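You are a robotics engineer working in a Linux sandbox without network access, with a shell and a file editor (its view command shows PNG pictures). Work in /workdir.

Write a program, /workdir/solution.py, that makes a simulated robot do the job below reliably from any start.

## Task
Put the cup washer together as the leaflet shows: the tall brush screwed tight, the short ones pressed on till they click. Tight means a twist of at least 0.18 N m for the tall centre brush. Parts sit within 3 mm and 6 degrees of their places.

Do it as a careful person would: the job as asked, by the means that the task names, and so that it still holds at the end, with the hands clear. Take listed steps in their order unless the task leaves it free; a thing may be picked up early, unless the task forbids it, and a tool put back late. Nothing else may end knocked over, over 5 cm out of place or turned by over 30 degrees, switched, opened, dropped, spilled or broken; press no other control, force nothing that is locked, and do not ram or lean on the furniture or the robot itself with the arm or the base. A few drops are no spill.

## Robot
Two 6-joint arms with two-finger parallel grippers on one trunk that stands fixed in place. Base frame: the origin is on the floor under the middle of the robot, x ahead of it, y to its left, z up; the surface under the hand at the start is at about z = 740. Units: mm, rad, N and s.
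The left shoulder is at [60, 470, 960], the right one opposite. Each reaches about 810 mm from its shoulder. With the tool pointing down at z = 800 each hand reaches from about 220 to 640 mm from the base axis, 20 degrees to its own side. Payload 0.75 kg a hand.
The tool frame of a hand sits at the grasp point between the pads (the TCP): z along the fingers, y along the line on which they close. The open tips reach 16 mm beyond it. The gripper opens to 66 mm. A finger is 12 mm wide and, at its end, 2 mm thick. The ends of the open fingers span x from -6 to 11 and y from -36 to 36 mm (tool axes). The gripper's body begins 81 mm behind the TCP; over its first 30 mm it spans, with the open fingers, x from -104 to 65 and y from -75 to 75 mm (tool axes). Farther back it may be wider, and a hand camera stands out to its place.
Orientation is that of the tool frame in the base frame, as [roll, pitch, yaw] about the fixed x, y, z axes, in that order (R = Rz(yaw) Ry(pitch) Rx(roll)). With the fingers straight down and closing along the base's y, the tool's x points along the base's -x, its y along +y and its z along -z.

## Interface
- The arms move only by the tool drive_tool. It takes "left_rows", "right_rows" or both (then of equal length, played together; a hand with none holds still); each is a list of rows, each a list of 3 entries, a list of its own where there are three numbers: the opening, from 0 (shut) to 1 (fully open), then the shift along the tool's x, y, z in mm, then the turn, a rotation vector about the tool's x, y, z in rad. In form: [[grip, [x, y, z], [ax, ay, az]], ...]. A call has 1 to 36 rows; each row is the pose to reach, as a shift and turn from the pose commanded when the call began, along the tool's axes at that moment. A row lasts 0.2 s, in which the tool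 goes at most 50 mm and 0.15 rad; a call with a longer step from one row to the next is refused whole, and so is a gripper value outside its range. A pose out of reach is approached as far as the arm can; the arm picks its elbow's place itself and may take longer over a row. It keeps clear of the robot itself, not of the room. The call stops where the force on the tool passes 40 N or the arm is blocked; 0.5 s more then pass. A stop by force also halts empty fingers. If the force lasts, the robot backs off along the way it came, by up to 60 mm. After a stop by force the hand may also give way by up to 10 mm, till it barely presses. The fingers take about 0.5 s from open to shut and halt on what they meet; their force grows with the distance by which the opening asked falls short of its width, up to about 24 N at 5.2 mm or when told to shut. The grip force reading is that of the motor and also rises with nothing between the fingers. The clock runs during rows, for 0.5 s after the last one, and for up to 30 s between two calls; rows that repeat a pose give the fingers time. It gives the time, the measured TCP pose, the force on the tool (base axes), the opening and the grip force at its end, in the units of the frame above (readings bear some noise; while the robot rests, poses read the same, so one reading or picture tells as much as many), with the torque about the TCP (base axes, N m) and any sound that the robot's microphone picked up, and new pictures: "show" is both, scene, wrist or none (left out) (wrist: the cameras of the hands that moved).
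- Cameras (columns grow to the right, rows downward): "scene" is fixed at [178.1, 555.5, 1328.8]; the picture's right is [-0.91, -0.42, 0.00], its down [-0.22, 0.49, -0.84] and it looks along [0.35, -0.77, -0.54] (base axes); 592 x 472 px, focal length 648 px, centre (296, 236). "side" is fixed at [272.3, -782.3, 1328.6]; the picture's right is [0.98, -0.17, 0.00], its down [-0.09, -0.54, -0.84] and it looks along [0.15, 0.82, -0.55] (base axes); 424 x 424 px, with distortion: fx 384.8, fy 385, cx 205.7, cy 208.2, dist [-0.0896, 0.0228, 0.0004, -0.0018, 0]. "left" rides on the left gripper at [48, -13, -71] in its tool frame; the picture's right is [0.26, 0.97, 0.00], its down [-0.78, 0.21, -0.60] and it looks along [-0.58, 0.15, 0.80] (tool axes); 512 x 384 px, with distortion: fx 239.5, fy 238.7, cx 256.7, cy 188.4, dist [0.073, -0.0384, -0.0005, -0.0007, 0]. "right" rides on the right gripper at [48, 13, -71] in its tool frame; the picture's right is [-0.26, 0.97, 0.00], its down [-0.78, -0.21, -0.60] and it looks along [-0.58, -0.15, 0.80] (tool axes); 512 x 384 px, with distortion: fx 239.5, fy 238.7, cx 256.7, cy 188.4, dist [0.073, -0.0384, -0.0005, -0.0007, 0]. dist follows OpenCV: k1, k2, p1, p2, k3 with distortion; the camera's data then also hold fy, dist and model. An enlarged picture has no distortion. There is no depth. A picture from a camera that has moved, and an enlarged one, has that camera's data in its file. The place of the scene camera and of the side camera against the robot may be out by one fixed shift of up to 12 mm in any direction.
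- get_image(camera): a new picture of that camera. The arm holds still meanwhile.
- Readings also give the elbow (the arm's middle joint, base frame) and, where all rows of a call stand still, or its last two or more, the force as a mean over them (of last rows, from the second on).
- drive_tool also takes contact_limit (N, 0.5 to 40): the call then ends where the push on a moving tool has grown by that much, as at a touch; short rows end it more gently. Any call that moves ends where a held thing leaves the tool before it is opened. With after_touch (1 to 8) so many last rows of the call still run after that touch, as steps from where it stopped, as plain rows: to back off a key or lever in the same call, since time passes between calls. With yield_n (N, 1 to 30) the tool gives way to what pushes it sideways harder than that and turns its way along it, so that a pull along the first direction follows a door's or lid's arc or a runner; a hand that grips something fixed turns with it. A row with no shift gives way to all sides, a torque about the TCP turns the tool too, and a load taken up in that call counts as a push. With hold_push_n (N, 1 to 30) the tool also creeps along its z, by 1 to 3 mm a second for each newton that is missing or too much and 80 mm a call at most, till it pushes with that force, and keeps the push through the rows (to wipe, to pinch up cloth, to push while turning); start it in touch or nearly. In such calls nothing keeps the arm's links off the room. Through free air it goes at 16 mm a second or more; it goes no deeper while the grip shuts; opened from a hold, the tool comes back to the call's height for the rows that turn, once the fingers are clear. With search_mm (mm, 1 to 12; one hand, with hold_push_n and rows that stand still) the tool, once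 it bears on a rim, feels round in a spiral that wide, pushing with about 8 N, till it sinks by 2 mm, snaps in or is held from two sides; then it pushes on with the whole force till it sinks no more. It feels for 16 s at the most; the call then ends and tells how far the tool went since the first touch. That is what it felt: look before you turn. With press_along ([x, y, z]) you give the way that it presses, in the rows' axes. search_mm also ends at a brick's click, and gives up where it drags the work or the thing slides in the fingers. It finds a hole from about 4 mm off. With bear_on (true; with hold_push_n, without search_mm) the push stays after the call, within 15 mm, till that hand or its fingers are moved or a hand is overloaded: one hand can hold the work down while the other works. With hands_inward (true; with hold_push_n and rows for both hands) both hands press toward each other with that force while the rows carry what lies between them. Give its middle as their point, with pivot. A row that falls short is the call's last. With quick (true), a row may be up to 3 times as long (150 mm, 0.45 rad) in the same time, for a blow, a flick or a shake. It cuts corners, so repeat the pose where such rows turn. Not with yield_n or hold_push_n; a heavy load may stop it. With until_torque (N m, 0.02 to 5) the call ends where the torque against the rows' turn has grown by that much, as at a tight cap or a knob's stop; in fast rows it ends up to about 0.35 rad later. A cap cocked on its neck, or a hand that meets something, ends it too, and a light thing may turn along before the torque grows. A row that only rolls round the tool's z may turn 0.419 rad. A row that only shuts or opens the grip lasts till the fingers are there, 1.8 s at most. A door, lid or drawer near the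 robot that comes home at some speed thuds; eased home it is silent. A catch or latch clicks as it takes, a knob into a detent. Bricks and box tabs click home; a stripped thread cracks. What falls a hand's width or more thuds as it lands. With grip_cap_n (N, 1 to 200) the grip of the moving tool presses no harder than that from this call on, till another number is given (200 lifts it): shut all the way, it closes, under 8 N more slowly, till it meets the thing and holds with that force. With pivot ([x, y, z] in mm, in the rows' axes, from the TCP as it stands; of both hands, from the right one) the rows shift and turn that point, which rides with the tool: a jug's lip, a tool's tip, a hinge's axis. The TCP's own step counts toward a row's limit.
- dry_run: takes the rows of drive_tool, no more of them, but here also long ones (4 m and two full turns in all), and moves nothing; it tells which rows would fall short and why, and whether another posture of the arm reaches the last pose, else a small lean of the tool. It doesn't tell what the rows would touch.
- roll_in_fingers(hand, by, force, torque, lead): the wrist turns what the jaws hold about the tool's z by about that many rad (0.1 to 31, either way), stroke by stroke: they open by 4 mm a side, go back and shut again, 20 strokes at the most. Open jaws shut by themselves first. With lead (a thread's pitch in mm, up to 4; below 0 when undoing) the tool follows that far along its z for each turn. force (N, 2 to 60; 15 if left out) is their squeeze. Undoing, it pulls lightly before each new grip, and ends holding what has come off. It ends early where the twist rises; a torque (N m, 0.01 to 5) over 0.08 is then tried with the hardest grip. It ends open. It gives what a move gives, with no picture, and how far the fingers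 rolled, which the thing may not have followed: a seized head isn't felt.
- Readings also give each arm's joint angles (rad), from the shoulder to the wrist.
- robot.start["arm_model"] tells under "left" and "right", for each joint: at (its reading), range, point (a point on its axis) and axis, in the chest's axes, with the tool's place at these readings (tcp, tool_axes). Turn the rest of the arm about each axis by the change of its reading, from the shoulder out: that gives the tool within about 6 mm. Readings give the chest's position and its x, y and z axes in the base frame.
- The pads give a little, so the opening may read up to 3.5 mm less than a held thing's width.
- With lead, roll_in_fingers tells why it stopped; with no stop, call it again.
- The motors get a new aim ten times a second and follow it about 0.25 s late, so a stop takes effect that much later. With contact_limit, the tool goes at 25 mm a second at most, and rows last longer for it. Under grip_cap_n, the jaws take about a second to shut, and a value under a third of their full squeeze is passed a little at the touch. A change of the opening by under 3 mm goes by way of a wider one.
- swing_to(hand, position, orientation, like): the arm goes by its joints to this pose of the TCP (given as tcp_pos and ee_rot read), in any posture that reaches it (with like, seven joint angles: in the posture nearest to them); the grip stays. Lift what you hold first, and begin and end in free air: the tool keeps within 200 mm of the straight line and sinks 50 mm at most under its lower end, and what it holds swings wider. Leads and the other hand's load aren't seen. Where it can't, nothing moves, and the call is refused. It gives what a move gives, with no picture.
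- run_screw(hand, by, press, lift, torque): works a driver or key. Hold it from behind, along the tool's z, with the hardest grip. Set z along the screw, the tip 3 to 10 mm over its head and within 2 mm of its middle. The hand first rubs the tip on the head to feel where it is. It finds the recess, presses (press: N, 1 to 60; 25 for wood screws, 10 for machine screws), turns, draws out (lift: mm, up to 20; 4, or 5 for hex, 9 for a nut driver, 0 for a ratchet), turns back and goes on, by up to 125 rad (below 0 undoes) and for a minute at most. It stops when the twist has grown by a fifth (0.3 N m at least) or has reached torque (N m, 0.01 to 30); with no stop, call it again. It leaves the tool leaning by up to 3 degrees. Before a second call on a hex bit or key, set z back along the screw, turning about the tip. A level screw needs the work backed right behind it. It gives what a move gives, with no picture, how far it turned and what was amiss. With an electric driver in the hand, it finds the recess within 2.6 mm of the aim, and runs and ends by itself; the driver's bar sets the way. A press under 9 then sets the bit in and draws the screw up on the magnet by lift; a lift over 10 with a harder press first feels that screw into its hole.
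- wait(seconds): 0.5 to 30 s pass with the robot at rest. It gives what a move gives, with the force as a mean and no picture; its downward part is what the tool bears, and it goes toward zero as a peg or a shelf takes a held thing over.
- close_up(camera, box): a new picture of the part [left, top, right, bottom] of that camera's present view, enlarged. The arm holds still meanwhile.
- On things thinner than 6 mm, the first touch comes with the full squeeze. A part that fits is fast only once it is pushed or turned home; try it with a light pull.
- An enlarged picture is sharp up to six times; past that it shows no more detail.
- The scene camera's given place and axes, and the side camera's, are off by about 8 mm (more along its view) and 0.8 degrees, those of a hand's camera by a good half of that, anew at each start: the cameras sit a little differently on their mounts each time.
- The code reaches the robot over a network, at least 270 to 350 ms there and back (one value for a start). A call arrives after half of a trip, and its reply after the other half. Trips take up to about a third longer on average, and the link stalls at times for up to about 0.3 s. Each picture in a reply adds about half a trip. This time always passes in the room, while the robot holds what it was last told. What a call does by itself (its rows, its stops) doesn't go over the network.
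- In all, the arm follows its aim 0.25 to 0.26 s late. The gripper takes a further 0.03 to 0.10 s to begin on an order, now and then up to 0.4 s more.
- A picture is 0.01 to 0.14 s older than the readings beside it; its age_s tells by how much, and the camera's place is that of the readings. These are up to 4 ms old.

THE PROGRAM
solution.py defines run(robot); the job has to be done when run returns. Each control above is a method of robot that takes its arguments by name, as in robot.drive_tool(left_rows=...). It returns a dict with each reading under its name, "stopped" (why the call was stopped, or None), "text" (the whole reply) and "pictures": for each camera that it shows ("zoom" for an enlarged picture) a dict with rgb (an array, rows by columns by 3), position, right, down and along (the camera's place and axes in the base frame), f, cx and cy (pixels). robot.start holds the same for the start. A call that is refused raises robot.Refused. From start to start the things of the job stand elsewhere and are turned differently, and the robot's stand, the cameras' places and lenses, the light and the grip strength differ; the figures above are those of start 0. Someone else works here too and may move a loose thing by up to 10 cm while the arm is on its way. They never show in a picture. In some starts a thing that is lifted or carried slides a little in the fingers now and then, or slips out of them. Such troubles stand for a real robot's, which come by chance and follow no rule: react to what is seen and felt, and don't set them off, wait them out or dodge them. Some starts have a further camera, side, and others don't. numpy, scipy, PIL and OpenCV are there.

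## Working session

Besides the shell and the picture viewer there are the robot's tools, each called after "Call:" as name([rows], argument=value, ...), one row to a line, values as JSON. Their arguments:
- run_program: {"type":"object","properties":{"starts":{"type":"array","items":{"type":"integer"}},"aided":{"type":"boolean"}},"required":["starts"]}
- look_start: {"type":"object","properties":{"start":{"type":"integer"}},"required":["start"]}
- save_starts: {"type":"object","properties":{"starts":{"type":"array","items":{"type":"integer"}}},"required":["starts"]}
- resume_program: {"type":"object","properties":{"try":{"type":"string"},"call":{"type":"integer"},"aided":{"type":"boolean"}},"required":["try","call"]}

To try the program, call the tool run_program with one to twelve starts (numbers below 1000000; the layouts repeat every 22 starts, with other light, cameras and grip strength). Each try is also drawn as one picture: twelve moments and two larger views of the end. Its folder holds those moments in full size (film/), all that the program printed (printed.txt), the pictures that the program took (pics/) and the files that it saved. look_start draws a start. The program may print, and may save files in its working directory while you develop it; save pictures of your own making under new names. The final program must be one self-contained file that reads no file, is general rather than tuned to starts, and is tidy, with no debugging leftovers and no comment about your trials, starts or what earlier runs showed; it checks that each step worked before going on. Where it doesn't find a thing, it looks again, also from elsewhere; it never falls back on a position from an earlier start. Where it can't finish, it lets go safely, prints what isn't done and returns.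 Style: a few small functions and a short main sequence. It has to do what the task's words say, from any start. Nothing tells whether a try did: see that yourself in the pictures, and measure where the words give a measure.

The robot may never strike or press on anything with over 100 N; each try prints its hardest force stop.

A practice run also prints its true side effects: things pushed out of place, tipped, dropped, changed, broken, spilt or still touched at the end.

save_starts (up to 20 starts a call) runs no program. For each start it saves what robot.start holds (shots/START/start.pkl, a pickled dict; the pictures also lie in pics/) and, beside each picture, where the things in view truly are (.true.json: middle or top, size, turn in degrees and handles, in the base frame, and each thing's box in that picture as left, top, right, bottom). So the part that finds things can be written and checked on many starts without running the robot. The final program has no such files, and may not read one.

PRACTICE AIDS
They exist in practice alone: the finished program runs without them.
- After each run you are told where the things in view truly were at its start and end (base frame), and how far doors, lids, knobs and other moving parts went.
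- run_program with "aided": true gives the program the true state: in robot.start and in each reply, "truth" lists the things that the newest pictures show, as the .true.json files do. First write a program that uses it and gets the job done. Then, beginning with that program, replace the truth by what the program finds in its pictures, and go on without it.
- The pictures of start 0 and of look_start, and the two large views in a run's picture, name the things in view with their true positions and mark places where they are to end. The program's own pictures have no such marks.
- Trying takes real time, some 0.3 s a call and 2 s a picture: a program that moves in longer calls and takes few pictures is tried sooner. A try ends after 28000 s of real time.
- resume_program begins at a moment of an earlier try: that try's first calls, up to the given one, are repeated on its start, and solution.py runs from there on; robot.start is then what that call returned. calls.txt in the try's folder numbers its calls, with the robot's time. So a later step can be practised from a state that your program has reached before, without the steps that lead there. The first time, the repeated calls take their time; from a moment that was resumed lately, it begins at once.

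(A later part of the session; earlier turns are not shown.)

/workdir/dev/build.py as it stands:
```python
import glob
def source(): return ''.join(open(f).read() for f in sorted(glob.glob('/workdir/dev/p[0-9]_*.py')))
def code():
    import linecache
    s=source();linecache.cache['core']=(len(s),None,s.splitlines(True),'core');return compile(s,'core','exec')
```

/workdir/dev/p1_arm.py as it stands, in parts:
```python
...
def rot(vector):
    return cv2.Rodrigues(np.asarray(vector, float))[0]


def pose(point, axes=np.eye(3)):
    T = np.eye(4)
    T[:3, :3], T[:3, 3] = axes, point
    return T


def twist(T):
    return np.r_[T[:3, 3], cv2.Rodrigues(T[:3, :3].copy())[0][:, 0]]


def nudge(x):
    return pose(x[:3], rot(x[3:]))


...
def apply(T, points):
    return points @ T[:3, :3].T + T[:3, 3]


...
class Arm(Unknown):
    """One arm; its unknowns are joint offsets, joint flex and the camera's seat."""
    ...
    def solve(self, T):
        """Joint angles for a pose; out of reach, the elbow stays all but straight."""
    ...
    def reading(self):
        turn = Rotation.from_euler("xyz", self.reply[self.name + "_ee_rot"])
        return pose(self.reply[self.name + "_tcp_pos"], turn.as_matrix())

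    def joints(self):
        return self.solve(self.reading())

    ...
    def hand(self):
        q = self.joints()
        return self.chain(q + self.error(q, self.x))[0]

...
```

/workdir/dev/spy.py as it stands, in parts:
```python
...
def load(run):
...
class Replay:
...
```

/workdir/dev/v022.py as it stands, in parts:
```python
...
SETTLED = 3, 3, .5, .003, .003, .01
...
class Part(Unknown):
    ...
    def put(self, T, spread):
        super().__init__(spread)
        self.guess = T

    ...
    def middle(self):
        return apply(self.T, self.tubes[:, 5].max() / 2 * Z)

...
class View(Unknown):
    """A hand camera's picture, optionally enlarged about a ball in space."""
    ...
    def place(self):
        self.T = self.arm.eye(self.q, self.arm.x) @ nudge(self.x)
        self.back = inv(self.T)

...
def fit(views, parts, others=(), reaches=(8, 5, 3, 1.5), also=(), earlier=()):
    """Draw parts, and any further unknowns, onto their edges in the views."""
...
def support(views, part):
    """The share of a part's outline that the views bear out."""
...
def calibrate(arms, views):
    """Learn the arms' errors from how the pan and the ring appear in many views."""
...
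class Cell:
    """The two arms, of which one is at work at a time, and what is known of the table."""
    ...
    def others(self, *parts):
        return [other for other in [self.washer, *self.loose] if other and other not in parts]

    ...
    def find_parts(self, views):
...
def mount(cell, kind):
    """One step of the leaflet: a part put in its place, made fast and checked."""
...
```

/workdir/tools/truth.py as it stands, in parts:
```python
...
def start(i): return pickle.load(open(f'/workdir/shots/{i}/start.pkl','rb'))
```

```bash
cd /workdir && cat dev/stub.py; cat dev/dbg.py; cat dev/spy.py; cat > dev/probe.py <<'E'
import numpy as np,cv2
def run(robot):
    s=robot.start
    for k in s:
        if k.endswith(('tcp_pos','ee_rot','width','finger_force','_force')): print(k,s[k])
    print([l for l in s['text'].splitlines() if not l.startswith(('left_','right_','chest'))][:6])
    r=robot.wait(seconds=1);print('after 1 s',r['left_width'],r['right_width'])
    ims=[]
    for c in ('left','right','scene'):
        r=robot.get_image(camera=c);ims.append(cv2.resize(r['pictures'][c]['rgb'][...,::-1],(512,384)))
        if c!='scene':
            for t in r.get('truth',[]):
                if 'short' in t['name']: print(c,{k:t[k] for k in t if k in('middle','tilt','tilted')})
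    cv2.imwrite('probe.png',np.hstack(ims))
E
cat > solution.py <<'E'
import sys
sys.path.insert(0,'/workdir/dev')
from probe import run
E
```

```text
import sys
sys.path.insert(0,'/workdir/dev')
import build
MISHAPS=5
exec(build.code())
exec(open('/workdir/dev/dbg.py').read())
# exec'd after the real source: adds logging against the truth
import spy,time,traceback,pickle
np.set_printoptions(precision=1,suppress=True,linewidth=220)
KINDS={'cup washer foot':'foot','splash pan':'pan','tie ring':'ring','tall centre brush':'tall','short side brush':'short'}
_S={}
def _true(kind,near):
    ts=[t for t in (_S['r'].truth or []) if KINDS.get(t['name'])==kind]
    return min(ts,key=lambda t:norm(t['centre']-near)) if ts else None
def _mid(p): return apply(p.T,SHAPES[p.kind][:,5].max()/2*Z)
def _err(p):
    t=_true(p.kind,_mid(p))
    return '%s %s tilt %.1f'%(p.kind,_mid(p),np.degrees(np.arccos(min(1,p.T[2,2]))))+(' err %s truetilt %s'%(_mid(p)-t['centre'],t.get('tilt')) if t else '')
def _say(*a): print('#%d t=%.0f'%(_S['r'].n,_S['r'].t),*a)
def _draw(view,parts,name):
    z=2;im=cv2.resize((view.rgb[...,::-1]*(.7+.3*view.open[...,None])).astype(np.uint8),None,fx=z,fy=z,interpolation=cv2.INTER_CUBIC)
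    for part in parts:
        if part in view.edges:
            e=view.edges[part].misfit()*norm(part.middle-view.T[:3,3])/view.f;uv=view.pixels(apply(view.back@part.T,view.edges[part].points))
            for p,r in zip(uv,e): cv2.circle(im,tuple(np.int32((p+.5)*z)),3,(0,255,0) if abs(r)<.7 else (0,0,255),-1)
    cv2.imwrite(name,im)
def _wrap(owner,name,before=None,after=None):
    f=getattr(owner,name) if owner else globals()[name]
    def g(*a,**k):
        if before: before(*a,**k)
        r=None
        try:
            r=f(*a,**k);return r
        finally:
            if after: after(r,*a,**k)
    if owner: setattr(owner,name,g)
    else: globals()[name]=g
def _refit(r,c,views,parts,*a,**k):
    for p in parts: _say('  refit',len(views),_err(p),'sup %.2f'%support(views,p),'x',p.x[:3],np.degrees(p.x[3:]))
    for k,v in enumerate(views): _draw(v,parts,'fit_%04d_%d.jpg'%(_S['r'].n,k))
_wrap(Cell,'refit',after=_refit)
def _found(r,c,views):
    for p in c.others(): _say('  found',_err(p),'sup %.2f'%support(views,p))
    for a in c.arms: print('     ',np.degrees(a.x[:10]),a.x[10:13],np.degrees(a.x[13:]))
_wrap(Cell,'find_parts',after=_found)
def _plan(c,p):
    A,B=p.part.T@p.hold,p.goal@p.hold
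    _say('GRASP',p.part.kind,p.arm.name,'eff %.2f'%p.effort,A[:3,3].round(),'->',B[:3,3].round(),'tilt %.2f %.2f'%(np.arccos(-A[2,2]),np.arccos(-B[2,2])))
_wrap(Cell,'grasp',_plan,lambda r,c,p:_say('  width',c.arm.width(),c.arm.reply[c.arm.name+'_finger_force'],'off',twist(inv(p.part.T@p.hold)@c.arm.hand())*[1,1,1,57,57,57]))
_wrap(Arm,'feel',after=lambda r,a,T,back,d,**k:_say('  feel',list(d)[-1],'short %.1f'%(r or 0),(a.hand()-T)[:3,3],'w',a.width()))
_wrap(Arm,'press',after=lambda r,a,n:_say('  press',n,a.hand()[:3,3],repr(a.heard[:30])))
_wrap(None,'stroke',after=lambda r,a,t:_say('  stroke',np.round(t[-11:],2).tolist(),a.hand()[:3,3],a.width()))
_wrap(None,'drag',after=lambda r,a,s:_say('  dragged',s,a.hand()[:3,3],a.width()))
def _keep(c,*d):
    _say('STEP',*d,'real %.0f'%(time.time()-_S['t0']));_S['c']=c
    if c.washer: pickle.dump(([(a.x,a.command,a.grip) for a in c.arms],c.arms.index(c.arm),[(p.kind,p.T,p.spread,p.tubes) for p in c.others()],c.relief,c.stock),open('state_%d.pkl'%_S['r'].n,'wb'))
_wrap(None,'persist',_keep)
_run=run
def run(robot):
    _S['r']=spy.Spy(robot);_S['t0']=time.time()
    try:
        if globals().get('RESUME'):
            c=Cell(_S['r']);A,k,P,c.relief,c.stock=pickle.load(open(RESUME,'rb'));c.calibrated=True;c.stock.sort(key=ORDER.index)
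            for a,v in zip(c.arms,A): a.x,a.command,a.grip=v
            c.arm=c.arms[k];c.washer,*c.loose=[Part(*p) for p in P]
            for kind in ("pan","tall","short","short","short","short","ring")[-len(c.stock):][:globals().get('STEPS',9)]: persist(c,kind)
        else: _run(_S['r'])
    except BaseException: traceback.print_exc(file=__import__('sys').stdout)
    _say('END real %.0f'%(time.time()-_S['t0']),{k:round(v) for k,v in _S['r'].real.items()})
if globals().get('MISHAPS') is not None:
    def _count(*a):
        _S['m']=_S.get('m',-(not globals().get('RESUME')))+1
        if _S['m']>MISHAPS: raise SystemExit
    _wrap(Cell,'survey',_count)
"""Dev wrapper: records calls, replays them."""
import pickle,sys,glob,cv2,numpy as np,time
class Spy:
    def __init__(s,robot):
        s.r=robot;s.real={};s.start=robot.start;s.Refused=robot.Refused;s.f=open('calls.pkl','wb');pickle.dump(robot.start,s.f);s.n=0;s.truth=robot.start.get('truth');s.t=0
        sys.stdout=open('out.txt','w',buffering=1)
    def __getattr__(s,name):
        def call(**kw):
            t0=time.time()
            try: r=getattr(s.r,name)(**kw);s.real[name]=s.real.get(name,0)+time.time()-t0
            except s.Refused as e:
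                print('REFUSED',name,e);pickle.dump((name,kw,str(e)),s.f);raise
            s.n+=1;s.truth=r.get('truth') or s.truth;s.t=r.get('t',s.t)
            c=dict(r);c['pictures']={k:{a:b for a,b in p.items() if a!='rgb'} for k,p in (r.get('pictures') or {}).items()}
            pickle.dump((name,kw,c),s.f);s.f.flush()
            x=[l for l in r['text'].split('\n') if not l.startswith(('t:','left_','right_','chest','left joints','right joints'))]
            if x and name not in('close_up','get_image'): print('   #%d t=%s'%(s.n,r.get('t')),*x)
            return r
        return call
def load(run):
    f=open(run+'/calls.pkl','rb');start=pickle.load(f);calls=[]
    zs=sorted(glob.glob(run+'/pics/*_zoom.png'),key=lambda n:int(n.split('/')[-1].split('_')[0]));k=0
    while 1:
        try: c=pickle.load(f)
        except EOFError: break
        if isinstance(c[2],dict) and 'zoom' in c[2]['pictures']: c[2]['pictures']['zoom']['file']=zs[k] if k<len(zs) else None;k+=1
        calls.append(c)
    return start,calls
class End(BaseException): pass
class Replay:
    class Refused(Exception): pass
    def __init__(s,run):
        s.start,s.calls=load(run);s.n=0;s.truth=s.start.get('truth');s.t=0
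    def __getattr__(s,name):
        def call(**kw):
            while s.n<len(s.calls) and s.calls[s.n][0]=='get_image' and name!='get_image': s.n+=1
            if s.n>=len(s.calls) or s.calls[s.n][0]!=name: raise End(f'{s.n} {name}')
            r=s.calls[s.n][2];s.n+=1
            if isinstance(r,str): raise s.Refused(r)
            r=dict(r);s.truth=r.get('truth') or s.truth;s.t=r.get('t',s.t)
            if 'zoom' in r['pictures']: r['pictures']={'zoom':dict(r['pictures']['zoom'],rgb=cv2.imread(r['pictures']['zoom']['file'])[...,::-1])}
            return r
        return call
```

Call:
resume_program(try="024_start443", call=427, aided=true)

```text
start 443: the program ran to its end; ended at 995 s after 4 calls; force stops 0; side effects: washer side is still touched; picture: runs/025_start443/film.png
truly, at the start (base frame, mm): cup washer foot middle [535.0, -115.0, 759.0], turned -90.0 degrees; splash pan middle [363.0, -245.0, 749.0], turned -79.0 degrees; tie ring middle [358.0, -65.0, 746.0], turned -45.0 degrees; tall centre brush middle [460.0, 60.0, 821.0], turned 90.0 degrees; short side brush middle [288.0, 106.0, 798.0], turned -157.0 degrees; short side brush middle [386.0, 60.0, 806.0], turned 90.0 degrees; short side brush middle [537.0, 40.0, 806.0], turned -122.0 degrees; short side brush middle [592.0, 105.0, 798.0], turned -23.0 degrees; brush rack middle [460.0, 60.0, 750.0], turned -90.0 degrees; noodle box middle [385.0, -400.0, 757.0], turned -2.0 degrees; mustard tub middle [535.0, -400.0, 760.0], turned -90.0 degrees; broth pack middle [365.0, -495.0, 772.0], turned -84.0 degrees; cup washer leaflet middle [744.0, -111.0, 873.0], turned -90.0 degrees
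truly, at the end (base frame, mm): cup washer foot middle [348.0, -65.0, 759.0], turned -89.0 degrees; splash pan middle [347.0, -66.0, 765.0], turned -89.0 degrees; tie ring middle [663.0, -414.0, 746.0], turned -177.0 degrees; tall centre brush middle [348.0, -65.0, 833.0], turned 49.0 degrees; short side brush middle [286.0, 106.0, 800.0], turned -148.0 degrees; short side brush middle [402.0, -65.0, 818.0], turned 24.0 degrees; short side brush middle [537.0, 40.0, 806.0], turned -122.0 degrees; short side brush middle [592.0, 105.0, 798.0], turned -23.0 degrees; brush rack middle [460.0, 60.0, 750.0], turned -90.0 degrees
truly, parts that move: brown carton left bottom flap turns from 90 (shut) to 0 (open) degrees: 0 at the start, 0 to 0 on the way, 0 at the end; brown carton left wall turns from 90 (shut) to 0 (open) degrees: 2 at the start, 2 to 2 on the way, 2 at the end; brown carton front bottom flap turns from 90 (shut) to 0 (open) degrees: 0 at the start, 0 to 0 on the way, 0 at the end; brown carton left top flap turns from 90 (shut) to 0 (open) degrees: 0 at the start, 0 to 0 on the way, 0 at the end
left_tcp_pos [358.3, 486.7, 1060.0]
left_ee_rot [-3.096, 0.199, -3.091]
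left_force [-0.1, 0.0, 0.8]
left_width 38.5
left_finger_force 0.0
right_tcp_pos [286.9, 105.1, 854.9]
right_ee_rot [3.133, 0.327, -1.197]
right_force [-3.7, -5.0, -0.8]
right_width 18.4
right_finger_force 33.0
['t: 991.5', "right joints allow a turn about the tool's z of: [3.84, -2.094]"]
after 1 s 38.5 18.4
left {'tilt': 1}
left {'tilt': 0}
left {'tilt': 0}
left {'tilt': 0}
right {'tilt': 1}
right {'tilt': 0}
right {'tilt': 0}
right {'tilt': 0}
```

Call:
resume_program(try="024_start451", call=479, aided=true)

```text
start 451: the program ran to its end; ended at 1110 s after 4 calls; force stops 0; side effects: washer side is still touched; picture: runs/026_start451/film.png
truly, at the start (base frame, mm): cup washer foot middle [535.0, -115.0, 759.0], turned -90.0 degrees; splash pan middle [383.0, -250.0, 749.0], turned -77.0 degrees; tie ring middle [358.0, -65.0, 746.0], turned -45.0 degrees; tall centre brush middle [460.0, 60.0, 821.0], turned 90.0 degrees; short side brush middle [293.0, 105.0, 798.0], turned 158.0 degrees; short side brush middle [386.0, 60.0, 806.0], turned 90.0 degrees; short side brush middle [544.0, -21.0, 772.0], turned 36.0 degrees; short side brush middle [613.0, 74.0, 806.0], turned 75.0 degrees; brush rack middle [460.0, 60.0, 750.0], turned -90.0 degrees; noodle box middle [385.0, -400.0, 757.0], turned -2.0 degrees; mustard tub middle [535.0, -400.0, 760.0], turned -90.0 degrees; broth pack middle [365.0, -495.0, 772.0], turned -84.0 degrees; cup washer leaflet middle [745.0, -135.0, 873.0], turned -90.0 degrees
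truly, at the end (base frame, mm): cup washer foot middle [346.0, -66.0, 759.0], turned -91.0 degrees; splash pan middle [347.0, -65.0, 765.0], turned -91.0 degrees; tie ring middle [547.0, -275.0, 746.0], turned -90.0 degrees; tall centre brush middle [346.0, -66.0, 833.0], turned 19.0 degrees; short side brush middle [293.0, 105.0, 799.0], turned 158.0 degrees; short side brush middle [400.0, -67.0, 818.0], turned 18.0 degrees; short side brush middle [700.0, -409.0, 798.0], turned 149.0 degrees; short side brush middle [613.0, 74.0, 806.0], turned 75.0 degrees; brush rack middle [460.0, 60.0, 750.0], turned -90.0 degrees
truly, parts that move: brown carton left wall turns from 90 (shut) to 0 (open) degrees: 2 at the start, 2 to 2 on the way, 2 at the end; brown carton left top flap turns from 90 (shut) to 0 (open) degrees: 0 at the start, 0 to 0 on the way, 0 at the end; brown carton back bottom flap turns from 90 (shut) to 0 (open) degrees: 0 at the start, 0 to 0 on the way, 0 at the end
left_tcp_pos [362.0, 500.8, 1059.4]
left_ee_rot [3.014, 0.194, 3.121]
left_force [-0.1, 0.6, -0.2]
left_width 38.3
left_finger_force 0.2
right_tcp_pos [296.4, 96.4, 855.4]
right_ee_rot [3.054, 0.333, -1.286]
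right_force [1.6, 4.0, 0.8]
right_width 18.3
right_finger_force 32.8
['t: 1106.0', "right joints allow a turn about the tool's z of: [3.84, -2.094]"]
after 1 s 38.3 18.3
left {'tilt': 0}
left {'tilt': 0}
left {'tilt': 0}
left {'tilt': 0}
right {'tilt': 0}
right {'tilt': 0}
right {'tilt': 0}
right {'tilt': 0}
```

```bash
cd /workdir && python - <<'E'
import cv2,numpy as np
cv2.imwrite('m.png',np.vstack([cv2.imread(f'runs/{r}/probe.png')[:,512:] for r in ('025_start443','026_start451')]))
E
```

```text
(no output)
```

View /workdir/m.png

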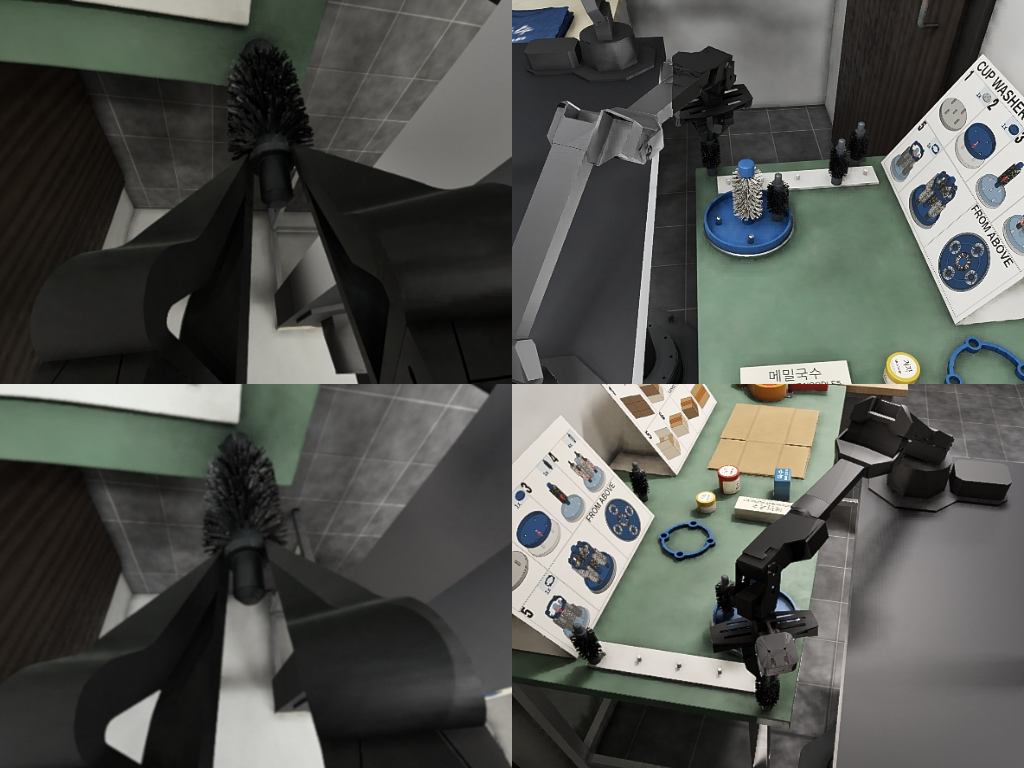

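```bash
cd /workdir; python - <<'E'
import glob,cv2,numpy as np,re
def pic(s,call):
    L=[l.split() for l in open(f'runs/024_start{s}/calls.txt')]
    k=[int(l[0]) for l in L if l[3]=='close_up'].index(call)
    f=sorted(glob.glob(f'runs/024_start{s}/pics/*_zoom.png'),key=lambda s:int(s.split('/')[-1].split('_')[0]))[k]
    im=cv2.resize(cv2.imread(f),(400,300));im=np.uint8(255*(im/255)**.7);cv2.putText(im,f'{s}:{call}',(8,26),0,.8,(0,255,255),2);return im
cv2.imwrite('m.png',np.vstack([np.hstack([pic(443,419),pic(443,421),pic(443,527),pic(443,529)]),np.hstack([pic(449,634),pic(449,636),pic(448,458),pic(448,460)])]))
E
```

```text
(no output)
```

View /workdir/m.png

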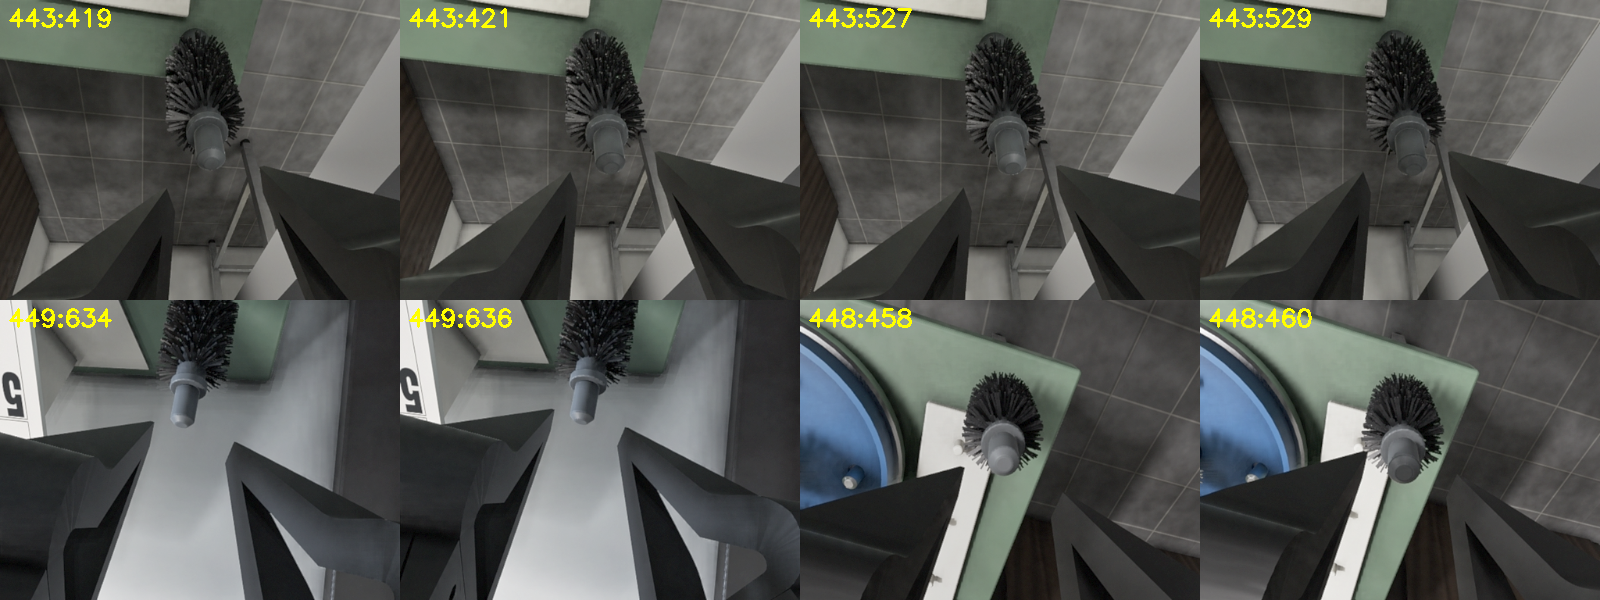

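Call:
resume_program(try="024_start449", call=643, aided=true)

```text
start 449: the program ran to its end; ended at 1523 s after 4 calls; force stops 0; side effects: none; picture: runs/027_start449/film.png
truly, at the start (base frame, mm): cup washer foot middle [526.0, -33.0, 759.0], turned -92.0 degrees; splash pan middle [375.0, -140.0, 749.0], turned -78.0 degrees; tie ring middle [348.0, 40.0, 746.0], turned -1.0 degrees; tall centre brush middle [499.0, 172.0, 821.0], turned 94.0 degrees; short side brush middle [292.0, 200.0, 798.0], turned -67.0 degrees; short side brush middle [401.0, 180.0, 806.0], turned -41.0 degrees; short side brush middle [515.0, 94.0, 798.0], turned 173.0 degrees; short side brush middle [713.0, 179.0, 798.0], turned 48.0 degrees; brush rack middle [460.0, 160.0, 750.0], turned -90.0 degrees; noodle box middle [385.0, -300.0, 757.0], turned -2.0 degrees; mustard tub middle [535.0, -300.0, 760.0], turned -90.0 degrees; broth pack middle [365.0, -395.0, 772.0], turned -84.0 degrees; kimchi jar middle [500.0, -390.0, 770.0], turned -90.0 degrees; cup washer leaflet middle [729.0, -108.0, 873.0], turned -91.0 degrees
truly, at the end (base frame, mm): cup washer foot middle [347.0, 32.0, 759.0], turned -96.0 degrees; splash pan middle [348.0, 31.0, 765.0], turned 174.0 degrees; tie ring middle [524.0, -192.0, 746.0], turned -87.0 degrees; tall centre brush middle [347.0, 32.0, 833.0], turned 48.0 degrees; short side brush middle [401.0, 27.0, 818.0], turned -27.0 degrees; short side brush middle [342.0, -22.0, 818.0], turned -89.0 degrees; short side brush middle [294.0, 37.0, 818.0], turned 167.0 degrees; short side brush middle [779.0, 143.0, 760.0], turned 45.0 degrees; brush rack middle [460.0, 160.0, 750.0], turned -90.0 degrees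; cup washer leaflet middle [729.0, -108.0, 873.0], turned -91.0 degrees; broth pack middle [365.0, -395.0, 772.0], turned -84.0 degrees; brown carton left bottom flap middle [360.0, -540.0, 748.0], turned to 0.0 degrees (shut 90.0, open 0.0); brown carton left wall middle [450.0, -540.0, 748.0], turned to 2.0 degrees (shut 90.0, open 0.0); brown carton front bottom flap middle [356.0, -575.0, 742.0], turned to 0.0 degrees (shut 90.0, open 0.0); kimchi jar middle [500.0, -390.0, 770.0], turned -90.0 degrees; brown carton middle [450.0, -575.0, 742.0], turned -90.0 degrees
truly, parts that move: brown carton left bottom flap turns from 90 (shut) to 0 (open) degrees: 0 at the start, 0 to 0 on the way, 0 at the end; brown carton left wall turns from 90 (shut) to 0 (open) degrees: 2 at the start, 2 to 2 on the way, 2 at the end; brown carton front bottom flap turns from 90 (shut) to 0 (open) degrees: 0 at the start, 0 to 0 on the way, 0 at the end; brown carton left top flap turns from 90 (shut) to 0 (open) degrees: 0 at the start, 0 to 0 on the way, 0 at the end
left_tcp_pos [706.8, 191.3, 846.5]
left_ee_rot [-3.08, 0.759, 2.845]
left_force [14.1, -4.8, -1.9]
left_width 0.1
left_finger_force 16.4
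right_tcp_pos [363.8, -485.5, 1063.1]
right_ee_rot [3.1, 0.228, 3.035]
right_force [0.4, 0.7, 0.0]
right_width 65.8
right_finger_force 0.0
['t: 1519.2', "left joints allow a turn about the tool's z of: [3.142, -2.967]"]
after 1 s 0.1 65.8
left {'tilt': 0}
left {'tilt': 0}
left {'tilt': 0}
left {'tilt': 90}
right {'tilt': 0}
right {'tilt': 0}
right {'tilt': 0}
right {'tilt': 90}
```

Call:
resume_program(try="024_start443", call=535, aided=true)

```text
start 443: the program ran to its end; ended at 1292 s after 4 calls; force stops 0; side effects: washer side on the floor; picture: runs/028_start443/film.png
truly, at the start (base frame, mm): cup washer foot middle [535.0, -115.0, 759.0], turned -90.0 degrees; splash pan middle [363.0, -245.0, 749.0], turned -79.0 degrees; tie ring middle [358.0, -65.0, 746.0], turned -45.0 degrees; tall centre brush middle [460.0, 60.0, 821.0], turned 90.0 degrees; short side brush middle [288.0, 106.0, 798.0], turned -157.0 degrees; short side brush middle [386.0, 60.0, 806.0], turned 90.0 degrees; short side brush middle [537.0, 40.0, 806.0], turned -122.0 degrees; short side brush middle [592.0, 105.0, 798.0], turned -23.0 degrees; brush rack middle [460.0, 60.0, 750.0], turned -90.0 degrees; noodle box middle [385.0, -400.0, 757.0], turned -2.0 degrees; mustard tub middle [535.0, -400.0, 760.0], turned -90.0 degrees; broth pack middle [365.0, -495.0, 772.0], turned -84.0 degrees; cup washer leaflet middle [744.0, -111.0, 873.0], turned -90.0 degrees
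truly, at the end (base frame, mm): cup washer foot middle [348.0, -65.0, 759.0], turned -89.0 degrees; splash pan middle [347.0, -66.0, 765.0], turned -89.0 degrees; tie ring middle [663.0, -414.0, 746.0], turned -177.0 degrees; tall centre brush middle [348.0, -65.0, 833.0], turned 49.0 degrees; short side brush middle [131.0, 541.0, 20.0], turned -163.0 degrees; short side brush middle [402.0, -65.0, 818.0], turned 24.0 degrees; short side brush middle [537.0, 40.0, 806.0], turned -122.0 degrees; short side brush middle [592.0, 105.0, 798.0], turned -23.0 degrees; brush rack middle [460.0, 60.0, 750.0], turned -90.0 degrees
truly, parts that move: brown carton left wall turns from 90 (shut) to 0 (open) degrees: 2 at the start, 2 to 2 on the way, 2 at the end; brown carton left bottom flap turns from 90 (shut) to 0 (open) degrees: 0 at the start, 0 to 0 on the way, 0 at the end; brown carton left top flap turns from 90 (shut) to 0 (open) degrees: 0 at the start, 0 to 0 on the way, 0 at the end; brown carton front bottom flap turns from 90 (shut) to 0 (open) degrees: 0 at the start, 0 to 0 on the way, 0 at the end; brown carton back wall turns from 90 (shut) to 0 (open) degrees: 178 at the start, 178 to 178 on the way, 178 at the end
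left_tcp_pos [358.0, 487.5, 1060.6]
left_ee_rot [-3.098, 0.199, -3.093]
left_force [-0.1, 0.0, 0.8]
left_width 65.9
left_finger_force 0.1
right_tcp_pos [284.9, 107.0, 856.3]
right_ee_rot [3.128, 0.33, -1.199]
right_force [0.8, 1.1, -1.5]
right_width 0.0
right_finger_force 26.0
['t: 1287.9', "right joints allow a turn about the tool's z of: [3.84, -2.094]", 'heard: thud, thud']
after 1 s 65.9 0.0
left {'tilt': 90}
left {'tilt': 0}
left {'tilt': 0}
left {'tilt': 0}
right {'tilt': 90}
right {'tilt': 0}
right {'tilt': 0}
right {'tilt': 0}
```

Call:
save_starts(starts=[443,448,449,451])

```text
shots/443: start.pkl, pics/000_scene.true.json, pics/000_right.true.json, pics/000_left.true.json, pics/000_side.true.json
shots/448: start.pkl, pics/000_scene.true.json, pics/000_right.true.json, pics/000_left.true.json, pics/000_side.true.json
shots/449: start.pkl, pics/000_scene.true.json, pics/000_right.true.json, pics/000_left.true.json, pics/000_side.true.json
shots/451: start.pkl, pics/000_scene.true.json, pics/000_right.true.json, pics/000_left.true.json, pics/000_side.true.json
```

```bash
cd /workdir; nproc; cat dev/off2.py; cat dev/ed.py
```

```text
2
exec(open('/workdir/dev/off.py').read())
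import os
def views_of(run,lo,hi,arms=None):
    """Views of the calls lo..hi of a full run, and the truth."""
    R=spy.Replay(run);arms={a.name:a for a in arms or [Arm(R,n) for n in('left','right')]};V=[];T={};last={}
    for a in arms.values(): a.robot=R
    for n,(name,kw,r) in enumerate(R.calls[:hi]):
        if name!='close_up': last=r;continue
        if n<lo: continue
        for t in r.get('truth') or []: T[tuple(t['centre'])]=t
        a=arms[kw['camera']];a.reply=last;R.n=n;V.append(View(a));V[-1].n=n+1
    return list(arms.values()),V,list(T.values())
def first(run,hi=89):
    arms,V,T=views_of(run,0,hi);f='/workdir/tmp/cal_%s.pkl'%run.split('/')[-1]
    if not os.path.exists(f):
        calibrate(arms,V);pickle.dump(([a.x for a in arms],[v.x for v in V]),open(f,'wb'))
    A,B=pickle.load(open(f,'rb'))
    for a,x in zip(arms,A): a.x=x
    for v,x in zip(V,B): v.x=x;v.place();v.edges={}
    return arms,V,T
def relief_im(relief):
    im=cv2.applyColorMap(np.uint8(relief*1.4),cv2.COLORMAP_JET);im[relief==0]=0
    return cv2.resize(im[::-1,::-1],None,fx=3,fy=3,interpolation=0)
def patch(v,p,r=50,n=200):
    c=apply(v.back,np.array(p,float));uv=v.pixels(c);h=r*v.f/c[2]
    if not sample(v.open,uv[None])[0]: return None
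    return cv2.resize(cv2.getRectSubPix(v.rgb[...,::-1].copy(),(int(2*h),int(2*h)),tuple(uv)),(n,n),interpolation=cv2.INTER_CUBIC)
import glob
def sub(a,b):
    fs=[f for f in sorted(glob.glob('/workdir/dev/p[0-9]_*.py')) if a in open(f).read()]
    assert len(fs)==1 and open(fs[0]).read().count(a)==1,('MATCHES',fs,a)
    s=open(fs[0]).read();open(fs[0],'w').write(s.replace(a,b))
def span(a,z,b):
    f,=[f for f in sorted(glob.glob('/workdir/dev/p[0-9]_*.py')) if a in open(f).read()]
    s=open(f).read();i=s.index(a);j=s.index(z,i) if z else len(s);open(f,'w').write(s[:i]+b+s[j:])
```

```bash
cd /workdir && export OMP_NUM_THREADS=1 OPENBLAS_NUM_THREADS=1; cat dev/off.py | head -30; cat > dev/off3.py <<'E'
# offline views of an UNAIDED run, rebuilt from pics/*.json
exec(open('/workdir/dev/off2.py').read())
import json,glob
def campose(j): return pose(j['position'],Rotation.from_matrix(np.array([j['right'],j['down'],j['along']]).T).as_matrix())
def mounts():
    f='/workdir/tmp/mounts.pkl'
    if not os.path.exists(f):
        R=spy.Replay('/workdir/runs/022_start235');M={'left':[],'right':[]};A={n:Arm(R,n) for n in M}
        for name,kw,r in R.calls:
            if name!='close_up': last=r;continue
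            a=A[kw['camera']];a.reply=last
            M[a.name].append(twist(inv(a.mount)@inv(a.reading())@campose(json.load(open(r['pictures']['zoom']['file'][:-3]+'json')))))
        for n in M: print(n,np.median(M[n],0),np.std(M[n],0))
        pickle.dump({n:A[n].mount@nudge(np.median(M[n],0)) for n in M},open(f,'wb'))
    return pickle.load(open(f,'rb'))
class Pics:
    Refused=KeyError
    def __init__(s,run):
        s.run=run;s.start=pickle.load(open('/workdir/shots/%s/start.pkl'%run.split('start')[1],'rb'));s.M=mounts()
        calls=[int(l.split()[0]) for l in open(run+'/calls.txt') if 'close_up' in l]
        s.files=dict(zip(calls,sorted(glob.glob(run+'/pics/*_zoom.png'),key=lambda n:int(n.split('/')[-1].split('_')[0]))))
        s.arms=[Arm(s,n) for n in('left','right')]
    def close_up(s,**k): return {'pictures':{'zoom':s.p}}
    def view(s,call,k,width=66):
        j=json.load(open(s.files[call][:-3]+'json'));s.p=dict(j,rgb=cv2.imread(s.files[call])[...,::-1]);a=s.arms[k]
        T=campose(j)@inv(s.M[a.name]);a.reply={a.name+'_tcp_pos':T[:3,3],a.name+'_ee_rot':Rotation.from_matrix(T[:3,:3]).as_euler('xyz'),a.name+'_width':width}
        v=View(a);v.n=call;return v
    def survey(s,lo): return [s.view(c,i//16) for i,c in enumerate([c for c in s.files if c>lo][:32])]
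    def first(s):
        V=s.survey(0);f='/workdir/tmp/cal_%s.pkl'%s.run.split('/')[-1]
        if not os.path.exists(f):
            calibrate(s.arms,V);pickle.dump(([a.x for a in s.arms],[v.x for v in V]),open(f,'wb'))
        A,B=pickle.load(open(f,'rb'))
        for a,x in zip(s.arms,A): a.x=x
        for v,x in zip(V,B): v.x=x;v.place();v.edges={}
        return V
E
cat > tmp/a1.py <<'E'
exec(open('/workdir/dev/off3.py').read())
import sys
np.set_printoptions(precision=1,suppress=True,linewidth=200)
J={'443':(1,[419,421],[288,106]),'451':(1,[471,473],[293,105]),'449':(0,[634,636],[713,179])}
for s in sys.argv[1:]:
    P=Pics('/workdir/runs/024_start'+s);V=P.first();c=Cell(P);c.arms=P.arms;c.find_parts(V)
    print(s)
    for p in c.others(): print('  ',p.kind,p.middle,'sup %.2f'%support(V,p))
    for a in c.arms: print('     ',np.degrees(a.x[:10]),a.x[10:13],np.degrees(a.x[13:]))
    pickle.dump(([(p.kind,p.T,p.spread,p.tubes) for p in c.others()],c.relief),open(f'/workdir/tmp/parts_{s}.pkl','wb'))
    k,calls,xy=J[s];p=min(c.loose,key=lambda p:norm(p.middle[:2]-xy))
    for n in calls:
        v=P.view(n,k,32);p.put(p.T,SETTLED);fit([v],[p],[],(6,4,2,1.2));print('  refit',n,p.middle,'%.2f'%support([v],p),'hand',c.arms[k].hand()[:3,3],'read',c.arms[k].reading()[:3,3],'cam',v.T[:3,3])
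E
python -c "exec(open('dev/off3.py').read());mounts()"; (python tmp/a1.py 443 449 > tmp/a1a.txt 2>&1 & python tmp/a1.py 451 > tmp/a1b.txt 2>&1; wait); cat tmp/a1a.txt tmp/a1b.txt
```

```text
import sys;sys.path[:0]=['/workdir/dev','/workdir/tools']
import build,spy,time,pickle;from mont import mont
exec(build.code())
np.set_printoptions(precision=2,suppress=True,linewidth=200)
KINDS={'cup washer foot':'foot','splash pan':'pan','tie ring':'ring','tall centre brush':'tall','short side brush':'short'}
def survey(run):
    R=spy.Replay(run);arms={n:Arm(R,n) for n in('left','right')};V=[];T={}
    for n,(name,kw,r) in enumerate(R.calls):
        for t in r.get('truth') or []:
            if t['name'] in KINDS: T[tuple(t['centre'])]=t
        if name!='close_up': last=r;continue
        a=arms[kw['camera']];a.reply=last;R.n=n;V.append(View(a));V[-1].p=r['pictures']['zoom']
    return list(arms.values()),V,list(T.values())
def draw(view,z=1):
    im=cv2.resize((view.rgb[...,::-1]*(.6+.4*view.open[...,None])).clip(0,255).astype(np.uint8),None,fx=z,fy=z,interpolation=cv2.INTER_CUBIC)
    for part in view.edges:
        e=view.edges[part].misfit();uv=view.pixels(apply(view.back@part.T,view.edges[part].points))
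        for p,r in zip(uv,e): cv2.circle(im,tuple(np.int32((p+.5)*z)),1,(0,255,0) if abs(r)<1 else (0,0,255),-1)
    return im

def crop(v,m,r=100,z=3,n=300):
    c=apply(v.back,m.middle);uv=v.pixels(c);h=r*v.f/c[2];im=draw(v,z)
    return cv2.resize(cv2.getRectSubPix(im,(int(2*h*z),int(2*h*z)),tuple(uv*z)),(n,n),interpolation=cv2.INTER_AREA)
def best(V,m,n): return sorted([v for v in V if m in v.edges],key=lambda v:-v.edges[m].sought)[:n]
left [ 0.55 -0.16 -0.24  0.    0.    0.  ] [0.35 0.36 0.26 0.   0.   0.  ]
right [-0.09 -0.71  0.43  0.    0.   -0.  ] [0.3  0.23 0.23 0.   0.   0.  ]
443
   foot [ 534.4 -116.8  759. ] sup 0.59
   pan [ 361.2 -246.4  748.8] sup 0.42
   ring [357.2 -65.9 745.9] sup 0.50
   tall [459.7  59.1 822.1] sup 0.52
   short [385.8  59.2 806.4] sup 0.52
   short [287.7 105.6 797.8] sup 0.51
   short [537.   38.4 806.6] sup 0.49
   short [592.3 103.1 798.5] sup 0.47
      [-1.3 -0.1 -0.1  3.  -0.5 -3.  -0.2  0.2  1.7  0.3] [0.7 1.6 0.9] [ 0.4 -0.1 -0.1]
      [ 0.3  0.1 -0.2 -1.4  1.  -0.5 -0.4  0.5 -0.7 -1. ] [-5.9 -2.9 -4.7] [ 0.1 -0.6 -0.3]
  refit 419 [287.  105.5 797.9] 0.59 hand [292.1  91.8 901.5] read [292.   95.1 902.7] cam [312.8  20.4 954.7]
  refit 421 [287.  105.4 797.9] 0.63 hand [289.3  96.8 883.5] read [289.3 100.  884.7] cam [309.8  25.5 937.1]
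449
   foot [524.5 -37.6 758.6] sup 0.56
   pan [ 372.4 -143.5  749. ] sup 0.45
   ring [347.1  36.9 745.8] sup 0.45
   tall [500.  167.9 821.6] sup 0.55
   short [514.4  88.8 797.3] sup 0.44
   short [292.8 197.7 797.9] sup 0.39
   short [401.6 176.8 805.7] sup 0.36
   short [713.8 172.4 797.4] sup 0.35
      [-1.4  0.2 -0.1  2.2 -1.6  0.9 -0.4  0.8 -0.  -1.4] [-4.   5.4 -2.6] [0.3 0.  0. ]
      [ 0.1  0.2  0.1 -1.7  1.2 -2.  -0.3  0.4 -1.5 -1.5] [ 0.1 -2.7  2.4] [ 0.2 -0.3 -0.2]
  refit 634 [714.4 172.4 797.3] 0.60 hand [678.4 188.7 888.8] read [679.7 202.5 886. ] cam [592.9 206.1 909.7]
  refit 636 [714.4 172.2 797.3] 0.62 hand [692.6 182.2 877. ] read [694.1 196.2 874.2] cam [607.  199.6 897.6]
451
   foot [ 539.5 -116.8  759.2] sup 0.51
   pan [ 387.3 -251.9  748.6] sup 0.31
   ring [361.9 -67.  746. ] sup 0.41
   tall [463.2  57.8 823.1] sup 0.46
   short [389.2  57.8 808. ] sup 0.41
   short [547.7 -22.3 772.2] sup 0.40
   short [295.9 102.5 799.3] sup 0.35
   short [616.8  72.1 807.7] sup 0.34
      [ 2.5 -0.8  0.1 -6.8  0.3 -0.7  0.7 -0.2  1.1 -1.3] [ 1.2  0.6 -4.4] [-0. -0. -0.]
      [ 1.4  0.  -0.2 -4.1 -1.2 -3.4  0.  -0.   0.3  0. ] [ 3.6 -8.5 -5.4] [-0.1  0.  -0.1]
  refit 471 [296.6 102.3 799.3] 0.55 hand [301.6  87.8 901.9] read [300.5  84.8 904.4] cam [313.   11.3 952.2]
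  refit 473 [296.7 101.7 799.2] 0.55 hand [300.5  92.8 884.2] read [299.7  89.7 886.6] cam [311.7  16.1 934.3]
```

```bash
cd /workdir && export OMP_NUM_THREADS=1 OPENBLAS_NUM_THREADS=1; cat > tmp/a2.py <<'E'
exec(open('/workdir/dev/off.py').read())
import glob,re
np.set_printoptions(precision=1,suppress=True,linewidth=200)
rows=[]
for d in sorted(glob.glob('runs/02[02]_start*')):
    R=spy.Replay(d);A={n:Arm(R,n) for n in('left','right')};txt=open(d+'/out.txt').read()
    for m in re.finditer(r'GRASP (\w+) (\w+) eff.*?tilt (\S+) \S+\n(?:(?!GRASP).*\n)*?#(\d+) t=\d+ +width (\S+) \S+ off \[(.*?)\]',txt):
        kind,arm,tilt,n,w,off=m.groups();a=A[arm];P=[]
        for k in range(int(n)-5,int(n)): a.reply=R.calls[k][2];P.append(a.reading()) if arm+'_tcp_pos' in a.reply else 0
        if len(P)<5: continue
        rows.append((a.joints()[2],d[5:],int(n),kind,arm,float(tilt),float(w),np.fromstring(off,sep=' ')[:3],[twist(inv(P[i])@P[i+1])[:3] for i in(1,2,3)]))
rows.sort(key=lambda r:r[0])
for lo,hi in((0,.6),(.6,.7),(.7,.85),(.85,1.1),(1.1,1.5),(1.5,3)):
    r=[x for x in rows if lo<=x[0]<hi];rms=lambda v:np.sqrt((np.array(v)**2).mean(0))
    print(lo,hi,len(r),'off',rms([x[7] for x in r]),np.abs([x[7] for x in r]).max(0),'last go',rms([x[8][0] for x in r]),'relax',rms([x[8][1] for x in r]),'jaws',rms([x[8][2] for x in r]),np.abs([x[8][2] for x in r]).max(0))
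for x in rows:
    if x[3]=='short' and x[0]<.72: print('%.2f'%x[0],*x[1:8],*x[8])
for s,k,p,e in((443,1,[286.9,105.1,854.9],[3.133,.327,-1.197]),(451,1,[296.4,96.4,855.4],[3.054,.333,-1.286]),(449,0,[706.8,191.3,846.5],[-3.08,.759,2.845])):
    print(s,np.round(list(A.values())[k].solve(pose(p,Rotation.from_euler('xyz',e).as_matrix())),2).tolist())
E
python tmp/a2.py
```

```text
/workdir/tmp/a2.py:14: RuntimeWarning: Mean of empty slice.
  r=[x for x in rows if lo<=x[0]<hi];rms=lambda v:np.sqrt((np.array(v)**2).mean(0))
numpy/_core/_methods.py:144: RuntimeWarning: invalid value encountered in scalar divide
  ret = ret.dtype.type(ret / rcount)
Traceback (most recent call last):
  File "/workdir/tmp/a2.py", line 15, in <module>
    print(lo,hi,len(r),'off',rms([x[7] for x in r]),np.abs([x[7] for x in r]).max(0),'last go',rms([x[8][0] for x in r]),'relax',rms([x[8][1] for x in r]),'jaws',rms([x[8][2] for x in r]),np.abs([x[8][2] for x in r]).max(0))
                                                    ~~~~~~~~~~~~~~~~~~~~~~~~~~~~~^^^
ValueError: zero-size array to reduction operation maximum which has no identity
```

```bash
cd /workdir && export OMP_NUM_THREADS=1 OPENBLAS_NUM_THREADS=1; sed -i 's/,(1.1,1.5),(1.5,3))/,(1.1,3))/' tmp/a2.py; python tmp/a2.py 2>&1 | tail -30;  grep -m3 "GRASP\|width" runs/022_start111/out.txt
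```

```text
/workdir/tmp/a2.py:14: RuntimeWarning: Mean of empty slice.
  r=[x for x in rows if lo<=x[0]<hi];rms=lambda v:np.sqrt((np.array(v)**2).mean(0))
numpy/_core/_methods.py:144: RuntimeWarning: invalid value encountered in scalar divide
  ret = ret.dtype.type(ret / rcount)
Traceback (most recent call last):
  File "/workdir/tmp/a2.py", line 15, in <module>
    print(lo,hi,len(r),'off',rms([x[7] for x in r]),np.abs([x[7] for x in r]).max(0),'last go',rms([x[8][0] for x in r]),'relax',rms([x[8][1] for x in r]),'jaws',rms([x[8][2] for x in r]),np.abs([x[8][2] for x in r]).max(0))
                                                    ~~~~~~~~~~~~~~~~~~~~~~~~~~~~~^^^
ValueError: zero-size array to reduction operation maximum which has no identity
#91 t=229 GRASP ring right eff 0.58 [359.  31. 758.] -> [ 502. -178.  758.] tilt 0.00 0.00
#106 t=290   width 5.8 24.4 off [ 0.1  0.5  0.5 -0.1 -0.1  0. ]
#134 t=354 GRASP foot right eff 1.73 [533.  31. 777.] -> [352.  92. 777.] tilt 0.60 0.60
```

```bash
cd /workdir && export OMP_NUM_THREADS=1 OPENBLAS_NUM_THREADS=1; sed -i 's/^    print(lo,hi,len(r)/    if r: print(lo,hi,len(r)/; s/x\[0\]<.72/x[0]<.8/' tmp/a2.py; python tmp/a2.py 2>&1 | tail -40
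```

```text
0.7 0.85 24 off [1.5 0.6 1.6] [4.3 1.7 4.5] last go [1.  0.8 2.2] relax [0.8 0.2 1.1] jaws [0.5 0.6 0.4] [1.3 2.  1.7]
0.85 1.1 50 off [1.  0.8 1.2] [2.7 2.7 3.5] last go [1.3 0.7 1.6] relax [0.4 0.2 0.3] jaws [0.4 0.4 0.3] [1.7 2.4 1. ]
1.1 3 158 off [0.8 0.6 0.8] [3.9 1.5 2.3] last go [0.8 0.6 1. ] relax [0.3 0.2 0.3] jaws [0.3 0.4 0.2] [1.5 1.5 0.6]
0.71 020_start17 601 short left 0.15 11.6 [ 0.3 -0.3  1.2] [ 0.3 -0.1  0.5] [0.8 0.  2.2] [ 0.  -0.1 -1.7]
0.72 022_start237 504 short left 0.15 11.6 [-0.6  0.8 -1.3] [-0.4 -0.1  1.9] [-0.5  0.2 -0.9] [0.1 0.2 0.1]
0.76 020_start16 504 short left 0.15 11.5 [1.1 0.3 2.6] [1.1 0.6 6.7] [ 0.2 -0.1  0.2] [ 0.1  0.1 -0. ]
0.76 022_start239 779 short left 0.15 11.7 [ 1.4 -0.   1.7] [1.3 0.4 4.8] [-0.5  0.   0.2] [ 1.  -0.1 -0.2]
0.77 022_start231 521 short right 0.3 11.8 [-4.3  0.9 -4.5] [-1.9 -0.2 -4.3] [-2.5  0.7 -3.3] [-0.5  0.3 -0. ]
0.77 020_start19 501 short left 0.15 11.5 [ 0.2 -0.5 -1.5] [ 1.3 -1.3  0.7] [0.1 0.1 0.5] [-0.1 -0.1 -0.1]
0.77 022_start223 425 short right 0.3 11.8 [-1.1 -0.4 -0.5] [-0.9 -1.   0.1] [-0.  -0.1  0.1] [-0.2 -0.  -0.3]
0.79 022_start234 503 short left 0.15 11.6 [-3.5  0.2 -0.6] [0.1 0.3 2.6] [-1.2  0.1 -2.2] [-1.3 -0.2  0.6]
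0.79 020_start14 505 short left 0.15 11.6 [-1.2  1.1 -3.1] [-1.2  0.1  0.6] [-0.1 -0.1 -1.8] [-0.2  0.6 -0.3]
443 [1.12, 0.94, 0.78, 0.26, 1.21, -0.9]
451 [1.08, 0.96, 0.75, 0.31, 1.27, -0.86]
449 [-0.41, 0.97, 0.91, 0.04, 0.5, -0.12]
```

```bash
cd /workdir && export OMP_NUM_THREADS=1 OPENBLAS_NUM_THREADS=1; cat > tmp/a3.py <<'E'
exec(open('/workdir/dev/off3.py').read())
out=[]
for d in sorted(glob.glob('runs/018_start*')+glob.glob('runs/02[02]_start*'))+['runs/024_start%d'%s for s in(443,449,451)]:
    fs=sorted(glob.glob(d+'/pics/*_zoom.png'),key=lambda n:int(n.split('/')[-1].split('_')[0]))[:32]
    st=sorted(glob.glob(d+'/state_*.pkl'))
    xs=[a[0] for a in pickle.load(open(st[0],'rb'))[0]] if st else pickle.load(open('tmp/cal_%s.pkl'%d[5:],'rb'))[0]
    for k in(0,1):
        ims=np.array([cv2.GaussianBlur(cv2.imread(f),(0,0),.8) for f in fs[16*k:16*k+16]]);j=json.load(open(fs[16*k][:-3]+'json'))
        out.append((d[5:],k,xs[k],j['f'],j['cx'],j['cy'],ims[...,1].mean(0).astype(np.float32)))
pickle.dump(out,open('tmp/fingers.pkl','wb'))
ims=[]
for name,k,x,f,cx,cy,im in out[-6:]:
    side=1-2*k;M=pose([48,-13*side,-71],rot((np.pi/2-.26*side)*Z)@rot(-.64*X))@nudge(x[10:])
    I=cv2.resize(cv2.cvtColor(np.uint8(255*(im/255)**.6),cv2.COLOR_GRAY2BGR),None,fx=2,fy=2,interpolation=cv2.INTER_CUBIC)
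    for p in product((-6,6),(-33,33),(16,)):
        c=apply(inv(M),np.array(p,float));cv2.circle(I,tuple(np.int32(2*(c[:2]/c[2]*f+[cx,cy]))),2,(0,0,255) if p[0]<0 else (0,255,0),-1)
    ims.append(I[260:560,250:780])
cv2.imwrite('m.png',np.hstack([np.vstack(ims[i:i+2]) for i in(0,2,4)]))
E
python tmp/a3.py
```

```text
(no output)
```

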